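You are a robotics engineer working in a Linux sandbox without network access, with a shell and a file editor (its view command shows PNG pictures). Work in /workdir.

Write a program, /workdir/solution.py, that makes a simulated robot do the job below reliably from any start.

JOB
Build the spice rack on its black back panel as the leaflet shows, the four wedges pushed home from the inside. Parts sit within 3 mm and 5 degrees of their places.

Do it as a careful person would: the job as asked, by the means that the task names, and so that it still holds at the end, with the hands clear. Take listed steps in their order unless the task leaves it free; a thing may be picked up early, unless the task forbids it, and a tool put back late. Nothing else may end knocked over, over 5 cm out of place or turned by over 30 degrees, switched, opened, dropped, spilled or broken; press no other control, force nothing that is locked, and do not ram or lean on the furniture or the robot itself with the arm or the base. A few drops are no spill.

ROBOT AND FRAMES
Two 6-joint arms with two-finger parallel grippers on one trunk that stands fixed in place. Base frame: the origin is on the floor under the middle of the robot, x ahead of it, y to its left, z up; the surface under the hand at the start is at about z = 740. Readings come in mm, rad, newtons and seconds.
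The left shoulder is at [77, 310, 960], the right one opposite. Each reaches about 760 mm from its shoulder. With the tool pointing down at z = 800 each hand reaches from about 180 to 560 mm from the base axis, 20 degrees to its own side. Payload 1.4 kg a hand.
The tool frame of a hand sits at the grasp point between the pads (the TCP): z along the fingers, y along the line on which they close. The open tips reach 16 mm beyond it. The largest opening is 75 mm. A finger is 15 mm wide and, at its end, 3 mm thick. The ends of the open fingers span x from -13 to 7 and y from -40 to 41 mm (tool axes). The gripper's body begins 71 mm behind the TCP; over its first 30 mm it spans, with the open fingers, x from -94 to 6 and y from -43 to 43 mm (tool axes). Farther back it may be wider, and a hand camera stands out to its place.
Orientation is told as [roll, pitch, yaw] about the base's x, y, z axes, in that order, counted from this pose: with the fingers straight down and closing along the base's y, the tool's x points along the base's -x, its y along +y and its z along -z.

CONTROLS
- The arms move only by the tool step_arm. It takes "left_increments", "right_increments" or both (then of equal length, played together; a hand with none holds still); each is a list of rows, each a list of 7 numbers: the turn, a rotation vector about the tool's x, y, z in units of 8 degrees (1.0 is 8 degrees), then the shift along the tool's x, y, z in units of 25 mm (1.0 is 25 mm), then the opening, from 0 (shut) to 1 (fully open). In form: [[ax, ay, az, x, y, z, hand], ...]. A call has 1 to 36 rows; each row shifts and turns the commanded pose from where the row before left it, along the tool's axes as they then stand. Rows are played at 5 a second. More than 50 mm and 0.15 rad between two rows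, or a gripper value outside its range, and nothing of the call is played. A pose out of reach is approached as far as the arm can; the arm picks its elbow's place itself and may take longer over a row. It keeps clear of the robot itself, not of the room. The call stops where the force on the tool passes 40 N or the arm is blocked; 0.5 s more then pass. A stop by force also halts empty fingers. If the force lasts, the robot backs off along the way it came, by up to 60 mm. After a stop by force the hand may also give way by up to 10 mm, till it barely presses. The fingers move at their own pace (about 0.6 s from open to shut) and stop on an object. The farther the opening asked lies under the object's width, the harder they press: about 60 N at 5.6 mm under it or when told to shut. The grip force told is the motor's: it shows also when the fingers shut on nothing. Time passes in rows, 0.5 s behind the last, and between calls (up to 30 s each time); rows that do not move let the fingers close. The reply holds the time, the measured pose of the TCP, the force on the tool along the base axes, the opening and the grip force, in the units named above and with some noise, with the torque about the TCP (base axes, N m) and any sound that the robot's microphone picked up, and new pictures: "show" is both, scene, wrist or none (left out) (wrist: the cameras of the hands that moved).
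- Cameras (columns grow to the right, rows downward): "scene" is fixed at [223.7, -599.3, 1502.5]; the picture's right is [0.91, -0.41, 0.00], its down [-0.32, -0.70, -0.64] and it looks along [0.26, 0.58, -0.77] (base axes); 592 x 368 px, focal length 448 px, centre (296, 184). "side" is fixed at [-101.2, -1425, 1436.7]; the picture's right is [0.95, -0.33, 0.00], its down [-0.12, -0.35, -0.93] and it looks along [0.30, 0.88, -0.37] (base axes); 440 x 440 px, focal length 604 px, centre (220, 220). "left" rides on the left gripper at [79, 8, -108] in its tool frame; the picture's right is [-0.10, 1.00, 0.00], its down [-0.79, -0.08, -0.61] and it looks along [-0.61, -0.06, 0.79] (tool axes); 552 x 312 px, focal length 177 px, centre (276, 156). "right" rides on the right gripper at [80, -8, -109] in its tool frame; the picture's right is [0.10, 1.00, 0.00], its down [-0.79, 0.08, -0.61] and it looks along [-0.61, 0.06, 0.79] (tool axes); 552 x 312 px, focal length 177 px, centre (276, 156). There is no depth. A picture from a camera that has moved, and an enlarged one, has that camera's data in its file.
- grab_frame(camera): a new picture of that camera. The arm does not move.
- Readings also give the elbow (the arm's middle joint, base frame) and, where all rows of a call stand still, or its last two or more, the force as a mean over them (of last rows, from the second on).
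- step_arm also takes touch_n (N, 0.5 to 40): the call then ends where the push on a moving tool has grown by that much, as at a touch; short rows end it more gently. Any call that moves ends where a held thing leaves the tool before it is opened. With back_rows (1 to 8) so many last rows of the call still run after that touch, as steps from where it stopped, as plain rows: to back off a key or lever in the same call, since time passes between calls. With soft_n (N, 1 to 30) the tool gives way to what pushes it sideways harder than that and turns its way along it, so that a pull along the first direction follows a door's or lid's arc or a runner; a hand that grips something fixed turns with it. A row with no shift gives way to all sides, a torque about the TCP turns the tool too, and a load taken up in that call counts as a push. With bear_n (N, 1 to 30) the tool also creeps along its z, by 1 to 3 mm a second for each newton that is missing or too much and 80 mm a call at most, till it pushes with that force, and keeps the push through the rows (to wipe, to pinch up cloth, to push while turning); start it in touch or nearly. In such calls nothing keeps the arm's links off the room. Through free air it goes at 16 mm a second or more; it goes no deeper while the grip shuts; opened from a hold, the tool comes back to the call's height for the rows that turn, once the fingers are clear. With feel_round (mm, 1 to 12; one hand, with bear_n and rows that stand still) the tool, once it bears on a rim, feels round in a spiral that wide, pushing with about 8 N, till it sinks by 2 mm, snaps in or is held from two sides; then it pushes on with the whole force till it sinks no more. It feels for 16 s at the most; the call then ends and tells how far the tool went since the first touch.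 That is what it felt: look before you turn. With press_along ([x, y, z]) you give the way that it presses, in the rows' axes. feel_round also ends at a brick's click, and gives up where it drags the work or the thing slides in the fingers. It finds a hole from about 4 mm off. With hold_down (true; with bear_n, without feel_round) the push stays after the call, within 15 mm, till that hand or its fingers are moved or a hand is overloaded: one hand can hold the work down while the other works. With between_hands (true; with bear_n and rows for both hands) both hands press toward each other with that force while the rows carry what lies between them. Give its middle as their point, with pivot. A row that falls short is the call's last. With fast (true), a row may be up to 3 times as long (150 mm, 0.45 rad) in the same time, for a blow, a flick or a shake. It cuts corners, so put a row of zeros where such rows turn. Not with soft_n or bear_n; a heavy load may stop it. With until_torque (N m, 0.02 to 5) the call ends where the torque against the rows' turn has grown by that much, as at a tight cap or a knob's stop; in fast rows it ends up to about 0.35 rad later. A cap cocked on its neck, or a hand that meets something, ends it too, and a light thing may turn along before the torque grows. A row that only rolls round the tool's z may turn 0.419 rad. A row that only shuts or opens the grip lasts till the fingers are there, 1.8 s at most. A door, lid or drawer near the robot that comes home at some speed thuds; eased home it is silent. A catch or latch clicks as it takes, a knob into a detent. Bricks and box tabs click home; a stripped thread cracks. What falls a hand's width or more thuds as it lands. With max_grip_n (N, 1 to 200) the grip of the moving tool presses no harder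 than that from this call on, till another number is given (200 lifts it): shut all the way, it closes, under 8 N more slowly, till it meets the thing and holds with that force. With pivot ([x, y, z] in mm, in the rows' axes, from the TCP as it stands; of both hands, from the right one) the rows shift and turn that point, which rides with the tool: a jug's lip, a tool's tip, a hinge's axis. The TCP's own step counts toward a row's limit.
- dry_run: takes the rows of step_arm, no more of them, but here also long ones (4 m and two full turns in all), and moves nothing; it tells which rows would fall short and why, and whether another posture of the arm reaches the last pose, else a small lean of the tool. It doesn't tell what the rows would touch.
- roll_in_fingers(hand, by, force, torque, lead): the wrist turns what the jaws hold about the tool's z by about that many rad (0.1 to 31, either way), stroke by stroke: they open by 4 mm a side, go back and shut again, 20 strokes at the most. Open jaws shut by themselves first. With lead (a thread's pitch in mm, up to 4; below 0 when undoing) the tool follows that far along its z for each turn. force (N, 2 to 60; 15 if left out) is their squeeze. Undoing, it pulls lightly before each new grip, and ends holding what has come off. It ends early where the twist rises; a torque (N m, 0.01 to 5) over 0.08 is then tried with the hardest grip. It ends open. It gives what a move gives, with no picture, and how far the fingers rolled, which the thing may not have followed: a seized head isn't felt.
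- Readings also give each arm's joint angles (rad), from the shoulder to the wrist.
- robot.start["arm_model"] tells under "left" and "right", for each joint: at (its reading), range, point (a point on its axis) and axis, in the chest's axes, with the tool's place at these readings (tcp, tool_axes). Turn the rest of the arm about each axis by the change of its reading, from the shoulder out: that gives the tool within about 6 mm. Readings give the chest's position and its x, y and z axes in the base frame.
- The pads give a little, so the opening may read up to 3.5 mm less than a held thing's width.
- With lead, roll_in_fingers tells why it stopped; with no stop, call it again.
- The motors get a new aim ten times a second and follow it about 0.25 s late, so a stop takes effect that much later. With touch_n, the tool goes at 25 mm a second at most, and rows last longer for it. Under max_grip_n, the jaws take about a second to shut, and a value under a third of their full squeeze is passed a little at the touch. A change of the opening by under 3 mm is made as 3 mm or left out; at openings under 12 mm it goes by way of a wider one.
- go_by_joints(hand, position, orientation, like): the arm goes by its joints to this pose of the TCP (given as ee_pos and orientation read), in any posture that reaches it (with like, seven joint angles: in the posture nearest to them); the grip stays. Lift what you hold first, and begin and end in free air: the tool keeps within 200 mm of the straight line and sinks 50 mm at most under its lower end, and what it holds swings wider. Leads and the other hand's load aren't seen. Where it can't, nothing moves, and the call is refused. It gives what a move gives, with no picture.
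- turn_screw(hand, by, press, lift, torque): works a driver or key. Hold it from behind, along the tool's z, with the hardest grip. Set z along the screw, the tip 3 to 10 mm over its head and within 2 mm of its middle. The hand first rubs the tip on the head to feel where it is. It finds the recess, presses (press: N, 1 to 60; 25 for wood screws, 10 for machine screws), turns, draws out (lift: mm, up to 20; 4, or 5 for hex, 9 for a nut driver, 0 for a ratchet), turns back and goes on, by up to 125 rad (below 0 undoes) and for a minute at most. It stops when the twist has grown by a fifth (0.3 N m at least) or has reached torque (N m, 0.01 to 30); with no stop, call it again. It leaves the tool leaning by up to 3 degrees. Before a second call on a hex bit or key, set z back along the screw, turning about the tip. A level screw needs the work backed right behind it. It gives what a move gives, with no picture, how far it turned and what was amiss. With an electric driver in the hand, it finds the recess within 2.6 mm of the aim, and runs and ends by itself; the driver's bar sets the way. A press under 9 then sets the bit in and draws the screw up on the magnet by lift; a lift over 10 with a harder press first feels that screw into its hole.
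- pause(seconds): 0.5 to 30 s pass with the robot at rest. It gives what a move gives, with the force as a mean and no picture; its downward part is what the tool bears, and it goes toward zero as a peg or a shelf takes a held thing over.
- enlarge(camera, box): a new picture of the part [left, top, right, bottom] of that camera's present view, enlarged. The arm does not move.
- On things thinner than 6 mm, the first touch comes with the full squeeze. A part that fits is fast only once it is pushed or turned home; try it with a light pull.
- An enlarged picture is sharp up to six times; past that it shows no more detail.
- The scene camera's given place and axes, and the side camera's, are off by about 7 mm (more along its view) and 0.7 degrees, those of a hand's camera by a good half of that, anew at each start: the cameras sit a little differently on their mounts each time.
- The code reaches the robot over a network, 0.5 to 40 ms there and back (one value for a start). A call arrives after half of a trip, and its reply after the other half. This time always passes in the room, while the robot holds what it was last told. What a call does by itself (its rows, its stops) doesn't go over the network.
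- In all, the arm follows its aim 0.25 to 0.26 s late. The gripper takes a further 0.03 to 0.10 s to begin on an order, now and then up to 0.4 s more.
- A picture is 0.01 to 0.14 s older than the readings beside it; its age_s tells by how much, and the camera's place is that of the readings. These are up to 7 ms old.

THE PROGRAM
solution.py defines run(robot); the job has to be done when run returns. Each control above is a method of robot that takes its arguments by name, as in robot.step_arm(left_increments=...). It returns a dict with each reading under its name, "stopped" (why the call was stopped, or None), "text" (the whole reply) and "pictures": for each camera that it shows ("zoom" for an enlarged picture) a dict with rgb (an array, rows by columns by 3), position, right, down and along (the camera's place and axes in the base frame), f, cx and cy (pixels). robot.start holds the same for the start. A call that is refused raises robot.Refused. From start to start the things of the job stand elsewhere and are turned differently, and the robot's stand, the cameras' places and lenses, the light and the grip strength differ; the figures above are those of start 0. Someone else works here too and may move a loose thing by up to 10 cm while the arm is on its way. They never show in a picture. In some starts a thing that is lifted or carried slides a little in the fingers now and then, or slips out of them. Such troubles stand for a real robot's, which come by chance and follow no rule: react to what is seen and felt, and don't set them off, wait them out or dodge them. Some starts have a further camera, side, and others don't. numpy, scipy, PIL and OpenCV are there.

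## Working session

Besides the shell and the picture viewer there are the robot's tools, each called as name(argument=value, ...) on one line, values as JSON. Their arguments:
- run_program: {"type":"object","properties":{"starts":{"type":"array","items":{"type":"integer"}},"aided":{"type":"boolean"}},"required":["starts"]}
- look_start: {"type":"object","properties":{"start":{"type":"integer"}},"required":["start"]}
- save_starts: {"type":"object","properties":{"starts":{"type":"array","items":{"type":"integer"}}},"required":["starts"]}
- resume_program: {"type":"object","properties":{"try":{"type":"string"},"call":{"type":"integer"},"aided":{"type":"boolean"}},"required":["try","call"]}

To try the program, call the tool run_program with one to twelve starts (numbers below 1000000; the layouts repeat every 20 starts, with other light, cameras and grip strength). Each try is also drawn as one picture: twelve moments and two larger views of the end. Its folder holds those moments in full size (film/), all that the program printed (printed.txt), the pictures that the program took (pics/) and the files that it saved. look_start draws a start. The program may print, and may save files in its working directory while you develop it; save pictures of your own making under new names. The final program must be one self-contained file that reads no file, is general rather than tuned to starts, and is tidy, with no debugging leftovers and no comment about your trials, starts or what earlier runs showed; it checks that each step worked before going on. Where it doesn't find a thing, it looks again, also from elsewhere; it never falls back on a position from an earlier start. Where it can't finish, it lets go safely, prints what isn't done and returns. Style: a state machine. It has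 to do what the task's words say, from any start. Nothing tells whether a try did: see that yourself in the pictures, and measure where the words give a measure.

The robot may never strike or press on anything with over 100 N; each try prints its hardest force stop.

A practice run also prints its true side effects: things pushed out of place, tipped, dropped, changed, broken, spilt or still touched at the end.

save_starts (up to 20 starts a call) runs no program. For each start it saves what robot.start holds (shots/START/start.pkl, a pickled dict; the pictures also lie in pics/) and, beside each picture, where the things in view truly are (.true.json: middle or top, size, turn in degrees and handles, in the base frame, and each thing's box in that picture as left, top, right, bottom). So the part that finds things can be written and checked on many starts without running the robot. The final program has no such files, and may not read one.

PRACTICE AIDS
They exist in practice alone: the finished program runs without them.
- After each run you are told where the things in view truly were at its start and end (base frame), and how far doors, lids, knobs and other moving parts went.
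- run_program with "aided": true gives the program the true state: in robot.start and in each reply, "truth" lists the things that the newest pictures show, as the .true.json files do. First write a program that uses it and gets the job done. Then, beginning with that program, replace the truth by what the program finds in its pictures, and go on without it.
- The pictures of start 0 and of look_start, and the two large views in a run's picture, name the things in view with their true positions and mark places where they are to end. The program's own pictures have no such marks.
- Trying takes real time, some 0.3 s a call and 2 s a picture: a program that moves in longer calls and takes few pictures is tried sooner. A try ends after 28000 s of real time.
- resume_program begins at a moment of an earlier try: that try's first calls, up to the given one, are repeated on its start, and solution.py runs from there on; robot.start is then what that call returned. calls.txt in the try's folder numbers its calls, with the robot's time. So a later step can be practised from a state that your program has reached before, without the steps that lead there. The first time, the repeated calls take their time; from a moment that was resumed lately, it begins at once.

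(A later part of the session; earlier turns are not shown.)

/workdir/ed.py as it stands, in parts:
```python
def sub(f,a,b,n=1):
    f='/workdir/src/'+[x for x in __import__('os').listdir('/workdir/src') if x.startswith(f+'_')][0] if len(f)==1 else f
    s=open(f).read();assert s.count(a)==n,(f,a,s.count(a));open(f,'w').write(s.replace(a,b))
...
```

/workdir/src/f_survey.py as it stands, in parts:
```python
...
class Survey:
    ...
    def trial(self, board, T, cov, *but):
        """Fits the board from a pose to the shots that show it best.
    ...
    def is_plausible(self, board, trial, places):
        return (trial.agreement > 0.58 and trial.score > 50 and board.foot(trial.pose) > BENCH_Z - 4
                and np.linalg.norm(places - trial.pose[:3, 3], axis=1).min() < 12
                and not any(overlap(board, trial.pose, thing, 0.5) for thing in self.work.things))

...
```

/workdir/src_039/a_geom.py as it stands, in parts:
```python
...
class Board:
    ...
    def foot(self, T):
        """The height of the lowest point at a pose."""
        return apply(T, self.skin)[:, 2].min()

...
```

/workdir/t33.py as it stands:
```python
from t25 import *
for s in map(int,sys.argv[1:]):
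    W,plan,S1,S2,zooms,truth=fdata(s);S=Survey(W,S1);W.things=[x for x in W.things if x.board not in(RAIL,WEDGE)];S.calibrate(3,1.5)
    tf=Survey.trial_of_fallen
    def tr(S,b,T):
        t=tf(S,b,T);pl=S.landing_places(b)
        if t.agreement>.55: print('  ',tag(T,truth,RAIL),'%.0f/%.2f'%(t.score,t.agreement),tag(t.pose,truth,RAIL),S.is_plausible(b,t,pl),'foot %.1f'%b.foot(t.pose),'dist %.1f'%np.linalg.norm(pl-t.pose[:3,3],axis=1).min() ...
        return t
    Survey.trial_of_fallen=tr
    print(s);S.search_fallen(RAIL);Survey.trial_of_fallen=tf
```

```bash
cd /workdir; cat src/c_arm.py
```

```text
# ---------------------------------------------------------------- arms and hands

def box_distance(points, boxes):
    """Distance of each point from the nearest of some boxes, given by their low and high corners."""
    outside = np.maximum(boxes[:, 0] - points[..., None, :], points[..., None, :] - boxes[:, 1])
    return np.linalg.norm(outside.clip(0), axis=-1).min(-1, initial=np.inf)


class Linkage:
    """Kinematics of one arm, for single postures and for stacks of them."""

    STRAIGHT_ELBOW = 0.24
    MASSES = (1.4, 1.0, 0.45, 0.4, 0.9)
    PLATFORM = np.array([[(-200, -470, 794), (157, 470, 857)]])
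    # Spheres round the hand: x, y, z, radius, and the way that they go as the fingers open.
    HAND = np.array([(87, 0, -121, 16, 0), (45, 0, -121, 12, 0), (-15, 0, -5, 22, 0), (-42, 0, -130, 45, 0), (-42, 0, -190, 50, 0)]
                    + [sphere for x in (6.5, -44, -94) for way in (-1, 1)
                       for sphere in ((x, 24 * way, -60, 18, way), (x, 43 * way, -95, 11, 0), (x / 2, 14 * way, -33, 18, way))])

    def __init__(self, model, chest):
        self.used = [k for k, (low, high) in enumerate(model["range"]) if high > low]
        self.at, self.range = np.array(model["at"])[self.used], np.array(model["range"])[self.used]
        self.range[2, 0] = self.STRAIGHT_ELBOW + 0.15
        self.points = apply(chest, np.array(model["point"])[self.used])
        self.axes = np.array(model["axis"])[self.used] @ chest[:3, :3].T
        self.axes /= np.linalg.norm(self.axes, axis=1)[:, None]
        self.sense = np.sign(self.axes[0, 2])
        self.tool = chest @ pose(model["tcp"], squared(np.array(model["tool_axes"]).T))
        self.twists = np.zeros((6, 4, 4))
        self.twists[:, :3, :3] = np.cross(np.eye(3), self.axes[:, None])
        self.twists[:, :3, 3] = np.cross(self.points, self.axes)

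    def _walk(self, q):
        T, points, axes = np.broadcast_to(np.eye(4), q.shape[:-1] + (4, 4)), [], []
        for k, S in enumerate(self.twists):
            points.append(T[..., :3, :3] @ self.points[k] + T[..., :3, 3])
            axes.append(T[..., :3, :3] @ self.axes[k])
            angle = (q[..., k] - self.at[k])[..., None, None]
            T = T @ (np.eye(4) + np.sin(angle) * S + (1 - np.cos(angle)) * (S @ S))
        return T @ self.tool, np.stack(points, -2), np.stack(axes, -2)

    def forward(self, q):
        return self._walk(q)[0]

    def jacobian(self, q):
        """The tool's pose, and how it shifts and turns in its own axes with each joint."""
        T, points, axes = self._walk(q)
        R = T[..., :3, :3]
        return T, np.concatenate([np.cross(axes, T[..., None, :3, 3] - points) @ R, axes @ R], -1).swapaxes(-1, -2)

    def load(self, q):
        """Torque of the arm's own weight on each joint, in N m."""
        T, p, axes = self._walk(q)
        centres = [(p[..., 1, :] + p[..., 2, :]) / 2, (p[..., 2, :] + p[..., 3, :]) / 2, p[..., 3, :], p[..., 4, :],
                   (p[..., 5, :] + T[..., :3, :] @ [-40, 0, -40, 1]) / 2]
        return sum((np.cross(centre[..., None, :] - p, [0, 0, -9.81e-3 * mass]) * axes).sum(-1) * (np.arange(6) <= k + 1)
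                   for k, (centre, mass) in enumerate(zip(centres, self.MASSES)))

    def solve(self, targets):
        """Elbow-up joint angles for a stack of tool poses, and which of the poses they reach."""
        away = targets[:, :2, :] @ [-40, 0, -150, 1] - self.points[0, :2]
        heading = np.arctan2(away[:, 1], away[:, 0])
        yaw = np.arctan2(-targets[:, 0, 1], targets[:, 1, 1])
        q = np.c_[self.sense * heading, np.tile([0.6, 1.4, 0.9, np.pi / 2], (len(targets), 1)), self.sense * (heading - yaw)]
        scale = np.array([1, 1, 1, 200, 200, 200])
        for _ in range(18):
            T, J = self.jacobian(q)
            back = T[:, :3, :3].swapaxes(1, 2)
            miss = np.c_[(back @ (targets - T)[:, :3, 3:])[..., 0],
                         Rotation.from_matrix(back @ targets[:, :3, :3]).as_rotvec()] * scale
            if np.abs(miss).max() < 0.01:
                break
            J = J * scale[:, None]
            step = np.linalg.solve(J.swapaxes(1, 2) @ J + 30 * np.eye(6), J.swapaxes(1, 2) @ miss[..., None])[..., 0]
            q = q + step / np.maximum(1, np.abs(step).max(1, keepdims=True) / 0.5)
            q[:, 2] = np.maximum(q[:, 2], self.STRAIGHT_ELBOW + 0.05)
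        q[:, 5] = np.radians(wrap(np.degrees(q[:, 5])))
        return q, np.abs(miss).max(1) < 0.5

    def spheres(self, q, opening=0.0):
        """Centres and radii of spheres round the hand, and then round the wrist and the forearm."""
        T, joints, axes = self._walk(q)
        hand = self.HAND[:, :3] + np.multiply.outer(np.divide(opening, 2), self.HAND[:, 4:] * [0, 1, 0])
        forearm = joints[..., 2:3, :] + np.linspace(0, 1, 6)[:, None] * (joints[..., 3:4, :] - joints[..., 2:3, :])
        hand = hand @ T[..., :3, :3].swapaxes(-1, -2) + T[..., None, :3, 3]
        return np.concatenate([hand, (joints - 22 * self.sense * axes)[..., 4:5, :], forearm], -2), np.r_[self.HAND[:, 3], 50, [42] * 6]

    def body_clearance(self, q, opening):
        """Distance of the hand from the robot's platform, from the arms' feet on it and from its own upper arm."""
        p, joints = self.spheres(q, opening)[0][..., :len(self.HAND), :], self._walk(q)[1]
        foot = np.array([[self.points[1] - [0, 0, 100], self.points[1] + [0, 0, 30]]])
        shoulder, upper_arm = joints[..., 1:2, :], joints[..., 2:3, :] - joints[..., 1:2, :]
        along = (((p - shoulder) * upper_arm).sum(-1) / (upper_arm ** 2).sum(-1)).clip(0, 1)
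        limbs = np.minimum(box_distance(p, np.vstack([foot, foot * [1, -1, 1]])),
                           np.linalg.norm(p - shoulder - along[..., None] * upper_arm, axis=-1))
        return (np.minimum(box_distance(p, self.PLATFORM) - 2, limbs - 52) - self.HAND[:, 3]).min(-1)

    def margin(self, q):
        return np.minimum(q - self.range[:, 0], self.range[:, 1] - q).min(-1)


class Solid:
    """A convex piece of the gripper, and the distance that it should keep from things."""

    def __init__(self, corners, margin):
        self.corners, self.margin = np.array(corners, float), margin
        self.planes = np.unique(ConvexHull(self.corners).equations.round(4), axis=0)

    def distance(self, points):
        return (points @ self.planes[:, :3].T + self.planes[:, 3]).max(1)


def block(xs, ys, zs):
    return [(x, y, z) for x in xs for y in ys for z in zs]


TIP = 16.0
FINGER = [Solid(block((6.5, -5), (0, 2.5), [TIP]) + block((6.5, -30), (0, 6.5), [-11]), 1.5),
          Solid(block((6.5, -30), (0, 6.5), [-11]) + block((6.5, -66), (0, 20), [-45]), 2.5),
          Solid(block((6.5, -66), (0, 20), [-45]) + block((6.5, -94), (0, 24), (-55, -71)), 5)]
PALM = Solid(block((6.5, -94), (-43, 43), (-68, -130)), 6)
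CAMERA = Solid(block((74, 101), (-22, 22), (-107, -135)) + block([6.5], (-22, 22), (-100, -130)), 10)
WRIST = Solid(block((20, -104), (-62, 62), (-130, -230)), 6)


class FingerFit(Fit):
    """Finds how a hand's camera sits on its mount from the outline of the hand's own fingers."""

    # Start and end of each edge of one finger, and the way from it to the background.
    EDGES = [((5.4, 3.2, 13.6), (8.6, 6.2, -16.4), (0, 1, 0)), ((8.6, 6.2, -16.4), (9.0, 18.3, -46.4), (0, 1, 0)),
             ((-6.9, -0.45, 12.6), (-42.3, 1.6, -26.4), (0, -1, 0)), ((5.4, 0.5, 14.6), (5.4, 1.3, 14.6), (1, 0, 1))]

    def __init__(self, hand, view):
        self.fingers = Node(np.eye(4), hand.frame)
        hand.belief.put(self.fingers, spread(0.4, 0.25))
        super().__init__(hand.belief, [self.fingers], [], [view])
        edges = np.array(self.EDGES) + np.array([[0, hand.width / 2, 0], [0, hand.width / 2, 0], [0, 0, 0]])
        self.lines = np.vstack([edges, edges * [1, -1, 1]])

    def outline(self, view, thing, spacing):
        counts = [16, 16, 16, 3] * 2
        edge = np.repeat(np.arange(8), counts)
        s = np.concatenate([np.linspace(0.1, 0.9, n) for n in counts])[:, None]
        a, b, out = self.lines[edge].swapaxes(0, 1)
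        points = apply(thing.world, a + s * (b - a))
        pixels = view.project(points)
        run = view.project(apply(thing.world, b)) - view.project(apply(thing.world, a))
        normals = run[:, ::-1] * [1, -1] / np.hypot(*run.T)[:, None]
        outside = view.project(points + out @ thing.world[:3, :3].T) - pixels
        normals *= np.sign((normals * outside).sum(1))[:, None]
        keep = view.shows(pixels)
        return points[keep], pixels[keep], normals[keep], np.tile([NAVY, UNKNOWN], (keep.sum(), 1)), edge[keep]


def camera_pose(picture):
    return pose(picture["position"], squared(np.c_[picture["right"], picture["down"], picture["along"]]))


def between(start, end, fractions):
    """Poses on the straight way from one pose to another."""
    step = to_vector(inv(start) @ end)
    return [start @ from_vector(step * f) for f in fractions]


def gap(a, b):
    """Distance in millimetres and angle in degrees between two poses."""
    step = to_vector(inv(a) @ b)
    return np.linalg.norm(step[:3]), np.degrees(np.linalg.norm(step[3:]))


class Hand:
    """One arm with its gripper and camera. Poses given to it are true poses: it allows for the difference
    between the motors' readings and the real tool, which it learns from every picture."""

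    FULL_OPENING = 75.0
    JITTER = spread(0.8, 0.18)
    STIFFNESS = np.array([300.0, 300.0, 300.0, 12.0, 12.0, 10.0])

    def __init__(self, robot, name, belief):
        start = robot.start
        self.robot, self.name, self.belief = robot, name, belief
        self.side = 1 if name == "left" else -1
        chest = pose(start["chest position"], squared(np.array(start["chest axes"]).T))
        self.linkage = Linkage(start["arm_model"][name], chest)
        self._expect_errors()
        self.frame, self.residual = Node(np.eye(4)), np.eye(4)
        self.held, self.grasp, self.overhead = None, None, np.zeros((0, 2, 3))
        self._read(start)
        self.aim, self.opening = self.read, min(self.width, self.FULL_OPENING)
        self.told_mount = inv(self.read) @ camera_pose(start["pictures"][name])
        self.camera = Node(self.told_mount, self.frame)
        belief.put(self.camera, spread([3, 3, 5], 0.25))

    def _expect_errors(self):
        """Joint offsets, sag under the arm's weight and a shift of its base, which cancel in the home posture."""
        self.offsets, self.sag = Numbers(np.radians([0, 0, -1, 0, 0, 0])), Numbers(np.radians([0, 0.04, 0.2, 0.28, 0.75, 0]))
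        self.belief.put(self.offsets, np.diag(np.radians([0.6, 0.6, 1.1, 2.4, 1.7, 2.2]) ** 2))
        self.belief.put(self.sag, np.diag(np.radians([0.001, 0.03, 0.05, 0.15, 0.3, 0.3]) ** 2))
        self.home = shift(300, self.side * 310, 990) @ DOWN
        q = self.linkage.solve(self.home[None])[0][0]
        gain = -self.linkage.jacobian(q)[1] * np.c_[[1, 1, 1, 0, 0, 0]]
        self.base = Node(self.home @ from_vector(gain @ self._bend(q)) @ rot("y", -0.6))
        self.belief.put(self.base, spread(2.5, 0.35), [(self.offsets, gain), (self.sag, gain * self.linkage.load(q))])

    def _read(self, reply):
        turn = Rotation.from_euler("xyz", reply[self.name + "_orientation"]).as_matrix()
        self.read = pose(reply[self.name + "_ee_pos"], turn) @ DOWN
        self.q = np.array(reply[self.name + "_joint angles"])[self.linkage.used]
        self.width, self.force = reply[self.name + "_width"], np.array(reply[self.name + "_ft_force"])
        self.update_pose()

    def update_pose(self):
        self.frame.local = self.read @ self.error_at(self.q) @ self.residual

    def _bend(self, q):
        return self.offsets.value + self.sag.value * self.linkage.load(q)

    def error_at(self, q):
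        return inv(self.linkage.forward(q)) @ self.pose_at(q)

    @property
    def pose(self):
        return self.frame.local

    def pose_at(self, q):
        return self.base.local @ inv(self.home) @ self.linkage.forward(q + self._bend(q))

    def room_at(self, q, opening):
        """Distance of the arm from the robot's body and from what hangs over the bench."""
        centres, radii = self.linkage.spheres(q + self._bend(q), opening)
        overhead = box_distance(apply(self.base.local @ inv(self.home), centres), self.overhead) - radii
        return np.minimum(self.linkage.body_clearance(q, opening), overhead.min(-1) - 13)

    def postures(self, targets, opening=0.0):
        """Joint readings for a stack of tool poses, and their margin to limits of any kind (below 0: out of reach)."""
        q, reached = self.linkage.solve(self.home @ inv(self.base.local) @ np.asarray(targets))
        q = q - self._bend(q)
        return q, np.where(reached, np.minimum(self.linkage.margin(q), 0.06 + self.room_at(q, opening) / 100), -1.0)

    def _reading_for(self, target, push=None):
        """What to ask of the motors so that the tool is at the target while it pushes with (force, point)."""
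        q = self.postures([target])[0][0]
        reading = target @ inv(self.error_at(q) @ self.residual)
        if push is None:
            return reading
        force, point = push[0] @ target[:3, :3], apply(inv(target), push[1])
        torques = np.r_[force, np.cross(point, force)] @ self.linkage.jacobian(q)[1] / 1000
        give = torques * (1 / self.STIFFNESS + self.sag.value.clip(0))
        return reading @ inv(self.linkage.forward(q)) @ self.linkage.forward(q + give)

    def _play(self, readings):
        """Sends the tool through poses as the motors read them."""
        for first in range(0, len(readings), 36):
            rows = []
            for reading in readings[first:first + 36]:
                step = to_vector(inv(self.aim) @ reading)
                rows.append([*np.degrees(step[3:]) / 8, *step[:3] / 25, self.opening / self.FULL_OPENING])
                self.aim = reading
            reply = self.robot.step_arm(**{self.name + "_increments": np.round(rows, 5).tolist()}, show="none")
            self._read(reply)
            if reply["stopped"] or "out of reach" in reply["text"]:
                (distance, angle), self.aim = gap(self.aim, self.read), self.read
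                if reply["stopped"]:
                    raise Setback(f"the {self.name} arm was stopped: {reply['stopped']}")
                if distance > 25 or angle > 10:
                    raise OutOfReach(f"the {self.name} arm fell short")

    def glide(self, *targets, speed=60.0, pushes=None):
        """Moves along straight lines through the targets, at about this many millimetres a second."""
        readings = [self.aim]
        for target, push in zip(targets, pushes or itertools.repeat(None)):
            end = self._reading_for(target, push)
            distance, angle = gap(readings[-1], end)
            count = int(np.ceil(max(distance, 4 * angle, 0.1) / (speed / 5)))
            readings += between(readings[-1], end, np.arange(1, count + 1) / count)
        self._play(readings[1:])

    def follow(self, route):
        """Moves through a dense route of postures."""
        self.aim = self.read
        self._play(list(self.linkage.forward(route)))

    def settle(self, target, mm=1.0, degrees=0.5, tries=3):
        """Corrects the tool's place until it rests at the target, or on something."""
        for _ in range(tries):
            distance, angle = gap(self.pose, target)
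            if distance < mm and angle < degrees or self.is_bearing():
                break
            self.allow_for_lag(0.8)
            self.glide(target, speed=100)

    def allow_for_lag(self, share):
        """Makes later moves ask for more by this share of what the tool now trails its command."""
        self.aim = between(self.aim, self.read, [share])[0]

    def lower_until_touch(self):
        down = self.read[:3, :3].T @ [0, 0, -8 / 25]
        rows = [[0, 0, 0, *down.tolist(), self.opening / self.FULL_OPENING]] * int(min(36, (self.pose[2, 3] - BENCH_Z) / 8))
        self._read(self.robot.step_arm(**{self.name + "_increments": rows}, touch_n=6, show="none"))
        self.aim = self.read

    def grip(self, opening):
        self.opening = opening
        self._play([self.aim] * 2)

    def is_bearing(self):
        return self.force[2] > 7

    def is_holding(self):
        return -4 < self.width - self.grasp.width < 2

    def keep_correction(self):
        self.residual = inv(self.read @ self.error_at(self.q)) @ self.pose

    def outlines(self):
        """The corners of the gripper's pieces, in the tool's frame."""
        fingers = [(s.corners + [0, self.width / 2, 0]) * [1, way, 1] for s in FINGER for way in (-1, 1)]
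        return fingers + [PALM.corners]

    def shoot(self, *others):
        """Takes a picture, in which the other hands may be in the way."""
        picture = self.robot.grab_frame(camera=self.name)["pictures"][self.name]
        self.read, self.residual = camera_pose(picture) @ inv(self.told_mount), np.eye(4)
        screens = [apply(hand.pose, corners) for hand in others for corners in hand.outlines() + [CAMERA.corners, WRIST.corners]]
        return Shot(self, picture, screens)

    def enlarged(self, box):
        return self.robot.enlarge(camera=self.name, box=box)["pictures"]["zoom"]


class Shot:
    """A picture from a hand's camera, with the posture that it was taken in."""

    def __init__(self, hand, picture, screens):
        self.hand, self.picture, self.screens = hand, picture, screens
        self.q, self.read, self.outlines = hand.q, hand.read, hand.outlines()

    def tool(self):
        return self.read @ self.hand.error_at(self.q)

    def _view(self, picture, camera):
        view = View(picture, camera)
        tool = camera.world @ inv(self.hand.camera.local)
        view.hide([apply(tool, corners) for corners in self.outlines] + self.screens, view.f / 110)
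        return view

    def view(self):
        """The view from the hand's own camera node, with the hand's frame put where it was, so that a fit corrects it."""
        hand = self.hand
        hand.frame.local = self.tool()
        gain = hand.linkage.jacobian(self.q)[1]
        hand.belief.put(hand.frame, hand.JITTER, [(hand.offsets, gain), (hand.sag, gain * hand.linkage.load(self.q)),
                                                  (hand.base, adjoint(inv(hand.pose) @ hand.base.local))])
        return self._view(self.picture, hand.camera)

    def close_up(self, box):
        return self._view(self.hand.enlarged(box), self.hand.camera)

    def fixed_view(self):
        """The view from a camera node of its own, placed as well as is known now."""
        return self._view(self.picture, Node(self.tool() @ self.hand.camera.local))
```

```bash
cd /workdir; export OMP_NUM_THREADS=1 OPENBLAS_NUM_THREADS=1; python3 - <<'E'
from ed import *
sub('f',"board.foot(trial.pose) > BENCH_Z - 4","board.foot(trial.pose) > BENCH_Z - 3 - board.size[0] / 40")
E
rm -rf src_039; cp -r src src_039; cp exp6.py solution.py; python3 t33.py 114; cat src/d_plan.py; free -m
```

```text
114
   d3 y179 t7(z757,t19) 496/0.83 d1 y-180 t-0(z757,t19) True foot 741.5 dist 1.7 [] (464.3 -322.4 757.6 | -18.3 -3.1 -169.9)
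   d4 y-1 t8(z757,t19) 500/0.81 d1 y0 t-0(z757,t19) True foot 741.5 dist 1.7 [] (464.2 -322.4 757.6 | 18.3 3.1 10.1)
   d11 y1 t9(z785,t19) 441/0.75 d3 y-1 t1(z785,t19) True foot 734.8 dist 2.2 [] (350.8 -245.8 782.6 | -2.4 19.9 -78.6)
   x(751 -131 831) 122/0.60 x(758 -128 830) False foot 799.2 dist 22.5 [] (757.5 -128.4 829.8 | 1.1 -11.8 3.6)


# ---------------------------------------------------------------- grasps and free space

class Grasp:
    """A way to hold a part: the tool's pose in the part's frame, the width between the pads, and its drawback.
    It is given for the part in some attitude. With a slew or a lean the hand comes at an angle,
    and the closing fingers turn the part into line."""

    def __init__(self, attitude, tip, turn, tilt, slew, lean, width, air, cost):
        def tool(heading, roll):
            place = inv(attitude) @ shift(*tip) @ shift(z=5.7 * abs(np.sin(np.radians(tilt))))
            return place @ rot("z", heading) @ rot("x", roll) @ rot("y", -tilt) @ DOWN @ shift(-1, 0, -TIP)

        self.tool, self.approach = tool(turn, 0), tool(turn + slew, lean)
        self.width, self.opening = width, width + 2 * air + 30 * abs(np.tan(np.radians(slew)))
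        self.slew, self.cost = slew, cost + ((tilt - 5) / 22) ** 2


def grasps(spots, width, air, turns=(0, 180), tilts=(-20, -10, 0, 8, 16, 24, 32, 38, 44), slews=(0,), leans=(0,), attitude=np.eye(4)):
    """Grasps with the fingertips at each of the spots, given as (x, y, z, drawback)."""
    return [Grasp(attitude, spot[:3], *angles, width, air, spot[3])
            for spot, *angles in itertools.product(spots, turns, tilts, slews, leans)]


def grasps_from_either_end(spots, width, air):
    """Grasps at spots given as (distance from the middle toward the hand's camera, z, drawback)."""
    return [grasp for turn, way in ((0, -1), (180, 1))
            for grasp in grasps([(way * x, 0, z, cost) for x, z, cost in spots], width, air, [turn])]


def grasps_on_fallen_wedge():
    """Across the length, the head or the tongue of a wedge that lies on a face, and across a face from all round."""
    choices, tilts = [], (-34, -17, 0, 15, 30, 44)
    for way in (-1, 1):
        lying = rot("x", 90 * way)
        choices += grasps([(0, 8.5 * way, -3, 10)], 46, 5, (90, -90), tilts, attitude=lying)
        choices += grasps([(-15, 0, -2, 10), (-15, 0, 0.5, 12)], 22, 5, tilts=tilts, attitude=lying)
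        choices += grasps([(3, 7 * way, -2, 11), (12, 7.4 * way, -1, 14)], 8, 4, tilts=tilts, attitude=lying)
    for pitch in range(-135, 181, 45):
        turned = rot("y", pitch)
        spots = [(*apply(turned, middle) - [0, 0, 3], 10) for middle in ((-15, 0, 0), (5, 0, -7))]
        choices += grasps(spots, 9, 5, tilts=(-17, 0, 17), attitude=turned)
    return choices + grasps([(0, 0, 3, 10)], 46, 5, (90, -90), tilts, attitude=rot("x", 180))


# Grasps with this drawback or more are meant for parts that have fallen.
MAKESHIFT = 10

# Long parts are best held so that the hand's camera sees their near end.
GRASPS = {
    BACK: grasps([(x, TABS[0][0], -2.5, 0) for x in (-118.15, 118.15)], 23.7, 4.5, (90, -90), (-10, 0, 10, 20, 30)),
    SIDE: grasps_from_either_end([(-25, -12, 1.5), (0, -12, 0.4), (20, -12, 0), (45, -12, 1.2)], 12, 9),
    SHELF: grasps_from_either_end([(-22, 0, 3), (48, -4, 0), (65, -4, 1.2)], 9, 9),
    DIVIDER: grasps_from_either_end([(x, z, (x / 20) ** 2 + z / 4) for x in (-12, 0, 12) for z in (0, 10)], 9, 9),
    RAIL: (grasps_from_either_end([(-30, -3.5, 3), (0, -3.5, 1.2), (30, -3.5, 0), (55, -3.5, 1.5)], 34, 9)
           + grasps([(x, 0, -3.5, 6) for x in (-80, 80)], 34, 7, tilts=(0, 16))
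           + grasps([(x, 0, -1.2, 10) for x in (-60, 0, 60)], 34, 6, tilts=(0, 16), leans=(-6, 6))
           + grasps([(x, 0, 0, 12 + abs(x) / 20) for x in (-70, -35, 0, 35, 70)], 34, 5, tilts=(-20, 0, 20, 40))
           + [grasp for roll in (-90, 90)
              for grasp in grasps([(x, 0, 2, 12) for x in (-50, 0, 50)], 9, 6, tilts=(0, 20), attitude=rot("x", roll))]),
    WEDGE: (grasps([(-18, 0, -7.5, 0), (-4, 0, -9, 1.5)], 9, 8) + grasps([(-18, 0, -7.5, 0)], 9, 8, [180], (4, 12))
            + grasps([(0, 0, -9, 9)], 46, 7, (90, -90))
            + grasps([(-15, 0, -7.5, 0.5)], 9, 8, tilts=(24, 32, 38, 44), slews=(-48, -32, -16, 16, 32, 48))
            + grasps([(-15, 0, -2, 5)], 9, 7, tilts=(0, 16, 32), leans=(-20, -10, 10, 20)) + grasps_on_fallen_wedge()),
}

# The attitudes in which a fallen part may be let go so that it settles as it should stand, or else on a face.
RIGHTED = {WEDGE: [np.eye(4)] + [rot(axis, angle) for axis in "xy" for angle in (-12, 12)],
           RAIL: [rot("x", angle) for angle in (0, -44, 44)]}
ON_A_FACE = {WEDGE: [rot("x", angle) for angle in (-90, 90, -102, 102)], RAIL: []}
HOVER, LIFT = shift(z=-55), shift(z=35)


class Obstacles:
    """Things that the gripper, and what it carries, must keep off."""

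    ENOUGH = 15.0

    def __init__(self, things, points=np.zeros((0, 3))):
        self.points = np.vstack([points] + [apply(t.world, t.board.skin) for t in things])

    def plus(self, board, T):
        return Obstacles([Node(T, None, board)], self.points)

    def around(self, T, radius=330):
        return Obstacles([], self.points[np.linalg.norm(self.points - T[:3, 3], axis=1) < radius])

    def clearance(self, tool, width, load=None):
        """How much more room there is than the least that is needed, in millimetres."""
        local = apply(inv(tool), self.points)
        near = local[(np.abs(local - [0, 0, -105]) < [125, 85, 145]).all(1)]
        folded = np.c_[near[:, 0], np.abs(near[:, 1]) - width / 2, near[:, 2]]
        tests = [(s, folded, [0, width / 2, 0]) for s in FINGER] + [(s, near, 0) for s in (PALM, CAMERA, WRIST)]
        room = self.ENOUGH
        for solid, points, offset in tests + ([(load, local, 0)] if load else []):
            corners = solid.corners + offset
            lowest = apply(tool, corners if solid is load else np.vstack([corners, corners * [1, -1, 1]]))[:, 2].min()
            above_bench = lowest - BENCH_Z - solid.margin if solid is not FINGER[0] else 5 * (lowest - BENCH_Z - 0.3)
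            room = min(room, above_bench, solid.distance(points).min(initial=np.inf) - solid.margin)
        return room

    def room_for(self, board, T):
        """Distance from the board's bounding box to the nearest thing that reaches above its foot."""
        local = apply(inv(T), self.points)
        local = local[local[:, 2] > 1.5 - board.size[2] / 2]
        return (np.abs(local) - board.size / 2)[:, :2].max(1).min(initial=np.inf)


def posture_cost(margin):
    return np.where(margin > 0.06, (0.22 / (np.maximum(margin, 0) + 0.05)) ** 2, np.inf)


def reach(hands, board, poses, costs):
    """For each of the board's poses, the least total of the given costs and the posture's, over hands and grasps."""
    best = np.full(len(poses), np.inf)
    for hand, row in zip(hands, costs):
        row = row + (from_above(board, poses[0]) if len(poses) else np.inf)
        useful = [k for k in np.argsort(row)[:24] if np.isfinite(row[k])]
        if useful:
            tools = np.array(poses)[:, None] @ np.array([GRASPS[board][k].tool for k in useful])
            margin = hand.postures(tools.reshape(-1, 4, 4))[1].reshape(len(poses), -1)
            best = np.minimum(best, (posture_cost(margin) + row[useful]).min(1))
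    return best


def from_above(board, T):
    """For each grasp, 0 if its hand is above the board at this pose, else infinity."""
    return np.array([0 if (T @ grasp.tool)[2, 2] < -0.68 else np.inf for grasp in GRASPS[board]])


def access(hands, board, T, obstacles, costs=0.0, entry=None):
    """Adds to the costs, for each hand and grasp, that of taking the board from pose T or, given the entry pose,
    of bringing it there; with the coming and going of the open fingers. Infinite where that cannot be done."""
    costs, obstacles = np.zeros((len(hands), 1)) + costs + from_above(board, T), obstacles.around(T)
    useful, with_board = np.flatnonzero(np.isfinite(costs).any(0)), obstacles.plus(board, T)
    if not len(useful):
        return costs
    choices = [GRASPS[board][k] for k in useful]
    held = np.array([g.approach if entry is None else g.tool for g in choices])
    tools = np.stack([T @ held, T @ held @ HOVER, (LIFT @ T if entry is None else entry) @ held, T @ held @ shift(z=-25)], 1)
    openings = np.repeat([g.opening for g in choices], 3)
    costs[:, useful] += [posture_cost(hand.postures(tools[:, :3].reshape(-1, 4, 4), openings)[1].reshape(-1, 3).min(1))
                         for hand in hands]
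    for k, grasp, way in zip(useful, choices, tools):
        if np.isfinite(costs[:, k]).any():
            room = min([obstacles.clearance(tool, grasp.width) for tool in way[[0, 2]]]
                       + [with_board.clearance(tool, grasp.opening) for tool in way[[0, 1, 3]]])
            squeeze = 2 / (1 + room) if room >= 0 else 2 - 8 * room if room > -1 else np.inf
            costs[:, k] += grasp.cost / 2 + squeeze + (entry is None) * (grasp.slew / 25) ** 2
    return costs


def stopover(hands, board, spots, release, taking, placing, now, later):
    """The best of the spots, given as (pose, drawback), for putting a board down between two grasps. The release is
    the pose, from the spot, in which it is let go. Returns the cost of both moves, the costs of the first
    for each hand and grasp, and the pose to let go in."""
    poses, drawbacks = np.array([T for T, _ in spots]).reshape(-1, 4, 4), np.array([drawback for _, drawback in spots])
    bounds = reach(hands, board, poses @ release, taking) + drawbacks
    bounds[np.isfinite(bounds)] += reach(hands, board, poses[np.isfinite(bounds)], placing)
    best = (np.inf, None, None)
    for tried, k in enumerate(np.argsort(bounds)[:60]):
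        if bounds[k] + 0.1 * tried + 0.5 >= best[0]:
            break
        first = access(hands, board, poses[k] @ release, now, taking, LIFT @ poses[k] @ release)
        if first.min() + placing.min() + drawbacks[k] < best[0]:
            cost = first.min() + access(hands, board, poses[k], later, placing).min() + drawbacks[k]
            best = min(best, (cost, first, poses[k] @ release), key=lambda choice: choice[0])
    return best


def raised(q, share):
    """A posture on the way from q to the arm being drawn in and up."""
    return q + share * (np.array([q[0], 0.15, 1.6, 1.3, np.pi / 2, q[5]]) - q)


def find_route(hand, goal, obstacles, load, detour):
    """Postures, one for each row of a move, that lead to the goal posture with room to spare.
    On the way the arm is drawn in and up by at least the share that the detour gives."""
    width = max(hand.width, hand.opening)
    ends = [hand.pose_at(q) for q in (hand.q, goal)]
    end_room = [obstacles.clearance(T, width, load) for T in ends]
    best = None
    for shares in sorted(itertools.product([s for s in (0, 0.2, 0.4, 0.7, 1.0) if s >= detour], repeat=2), key=sum):
        stops = [hand.q, raised(hand.q, shares[0]), raised(goal, shares[1]), goal]
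        fine = np.vstack([a + np.linspace(0, 1, 61)[1:, None] * (b - a) for a, b in zip(stops, stops[1:])])
        tools = hand.pose_at(np.vstack([hand.q, fine]))
        turns = Rotation.from_matrix(tools[:-1, :3, :3].swapaxes(1, 2) @ tools[1:, :3, :3]).magnitude()
        effort = np.cumsum(np.maximum(np.linalg.norm(np.diff(tools[:, :3, 3], axis=0), axis=1) / 36, turns / 0.11) + 1e-9)
        rows = int(np.ceil(effort[-1])) + 1
        ease = np.arange(1, 3 * rows + 1) / (3 * rows)
        route = np.stack([np.interp(ease * effort[-1], effort, joint) for joint in fine.T], 1)
        arm_room = hand.room_at(route, width)
        lack = max(0.0, min(15, arm_room[0], arm_room[-1]) - 2 - arm_room.min())
        for T in hand.pose_at(route):
            need = min([12.0] + [room + 0.3 * gap(T, end)[0] - 1.5 for room, end in zip(end_room, ends)])
            lack = max(lack, need - obstacles.clearance(T, width, load))
            if best is not None and lack >= best[0]:
                break
        if best is None or lack < best[0]:
            best = (lack, route[2::3])
        if lack <= 0:
            break
    return best[1]


def viewpoint(watcher, worker, tools, points, facing, things, obstacles):
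    """The best pose from which a hand sees the points along the facing direction while the other hand is at the
    tool poses, or None."""
    middle, mount = points.mean(0), watcher.camera.local
    poses = np.array([shift(*middle) @ rot("z", bearing) @ shift(-distance, 0, height) @ rot("z", heading) @ DOWN @ shift(*-mount[:3, 3])
                      for bearing in range(-160, 161, 16) for distance, height in ((150, 190), (190, 200), (240, 220), (300, 260))
                      for heading in (-60, -40, 0, 40, 60)])
    eyes = (poses @ mount)[:, :3, 3]
    sights = points - eyes[:, None]
    lengths = np.linalg.norm(sights, axis=2)
    in_camera = sights @ (poses @ mount)[:, :3, :3]
    framed = (np.abs(in_camera[..., :2]) < in_camera[..., 2:] * [1.25, 0.6]).all(2)
    worth = framed * (0.35 + np.abs(sights @ facing) / lengths) * 250 / lengths
    postures, margins = watcher.postures(poses, 75)
    busy = [worker.linkage.spheres(q) for q in worker.postures(tools)[0]]
    best = (0.0, None)
    for k in np.argsort(-worth.sum(1)):
        if worth[k].sum() <= best[0]:
            break
        centres, radii = watcher.linkage.spheres(postures[k], 75)
        apart = min((np.linalg.norm(centres[:, None] - c, axis=2) - radii[:, None] - r).min() for c, r in busy)
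        if margins[k] < 0.2 or apart < 30 or obstacles.clearance(poses[k], 75) < obstacles.ENOUGH:
            continue
        clear = (1 - cast(things, eyes[k], sights[k])[0]) * lengths[k] < 15
        for i, sight in enumerate(sights[k]):
            ray = Obstacles([], eyes[k] + np.linspace(0.2, 0.95, 30)[:, None] * sight)
            clear[i] &= ray.clearance(poses[k], 75) > 2 and ray.clearance(tools[0], worker.width) > 0
        best = max(best, (worth[k] @ clear, poses[k]), key=lambda b: b[0])
    return best[1]


class BenchMap:
    """A grid over the bench that tells where it is known to be bare."""

    PITCH = 4.0
    CORNER = np.array([120.0, -600.0])
    SHAPE = (180, 300)

    def __init__(self):
        self.cells = np.indices(self.SHAPE).transpose(1, 2, 0) * self.PITCH + self.CORNER
        self.bare = np.zeros(self.SHAPE, bool)

    def under(self, board, T, margin=0.0):
        """The cells under the board's bounding box."""
        outline = apply(T, board.corners() + margin * np.sign(board.corners()))[:, :2]
        mask = np.zeros(self.SHAPE, np.uint8)
        hull = cv2.convexHull(np.rint((outline - self.CORNER)[:, ::-1] / self.PITCH * 8).astype(np.int32))
        return cv2.fillConvexPoly(mask, hull, 1, shift=3) > 0

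    def under_any(self, things, margin=0.0):
        return np.any([self.under(t.board, t.world, margin) for t in things] + [np.zeros(self.SHAPE, bool)], axis=0)

    def spots(self, board, taken, patch=20):
        """For each patch of the bench and each heading, the roomiest pose for the board, and its drawback."""
        free = self.bare & ~self.under_any(taken)
        room = cv2.distanceTransform(free.astype(np.uint8), cv2.DIST_L2, 3) * self.PITCH
        half = int(board.size[0] / 2 / self.PITCH) + 3
        offsets = np.indices((2 * half + 1,) * 2).transpose(1, 2, 0) * self.PITCH - half * self.PITCH
        found = []
        for yaw in range(0, 360, 30 if board is WEDGE else 15):
            footprint = (np.abs(offsets @ rot("z", yaw)[:2, :2]) <= board.size[:2] / 2 + 1).all(-1)
            least = cv2.erode(room, footprint.astype(np.uint8), borderValue=0)
            for i, j in itertools.product(*[range(0, n, patch) for n in self.SHAPE]):
                part = least[i:i + patch, j:j + patch].clip(0, 45)
                if part.max() >= 14:
                    centre = self.cells[i:, j:][np.unravel_index(part.argmax(), part.shape)]
                    found.append((shift(*centre, BENCH_Z + board.size[2] / 2) @ rot("z", yaw), (22 / part.max()) ** 2))
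        return found
               total        used        free      shared  buff/cache   available
Mem:            3984         348        3472          13         386        3635
Swap:              0           0           0
```

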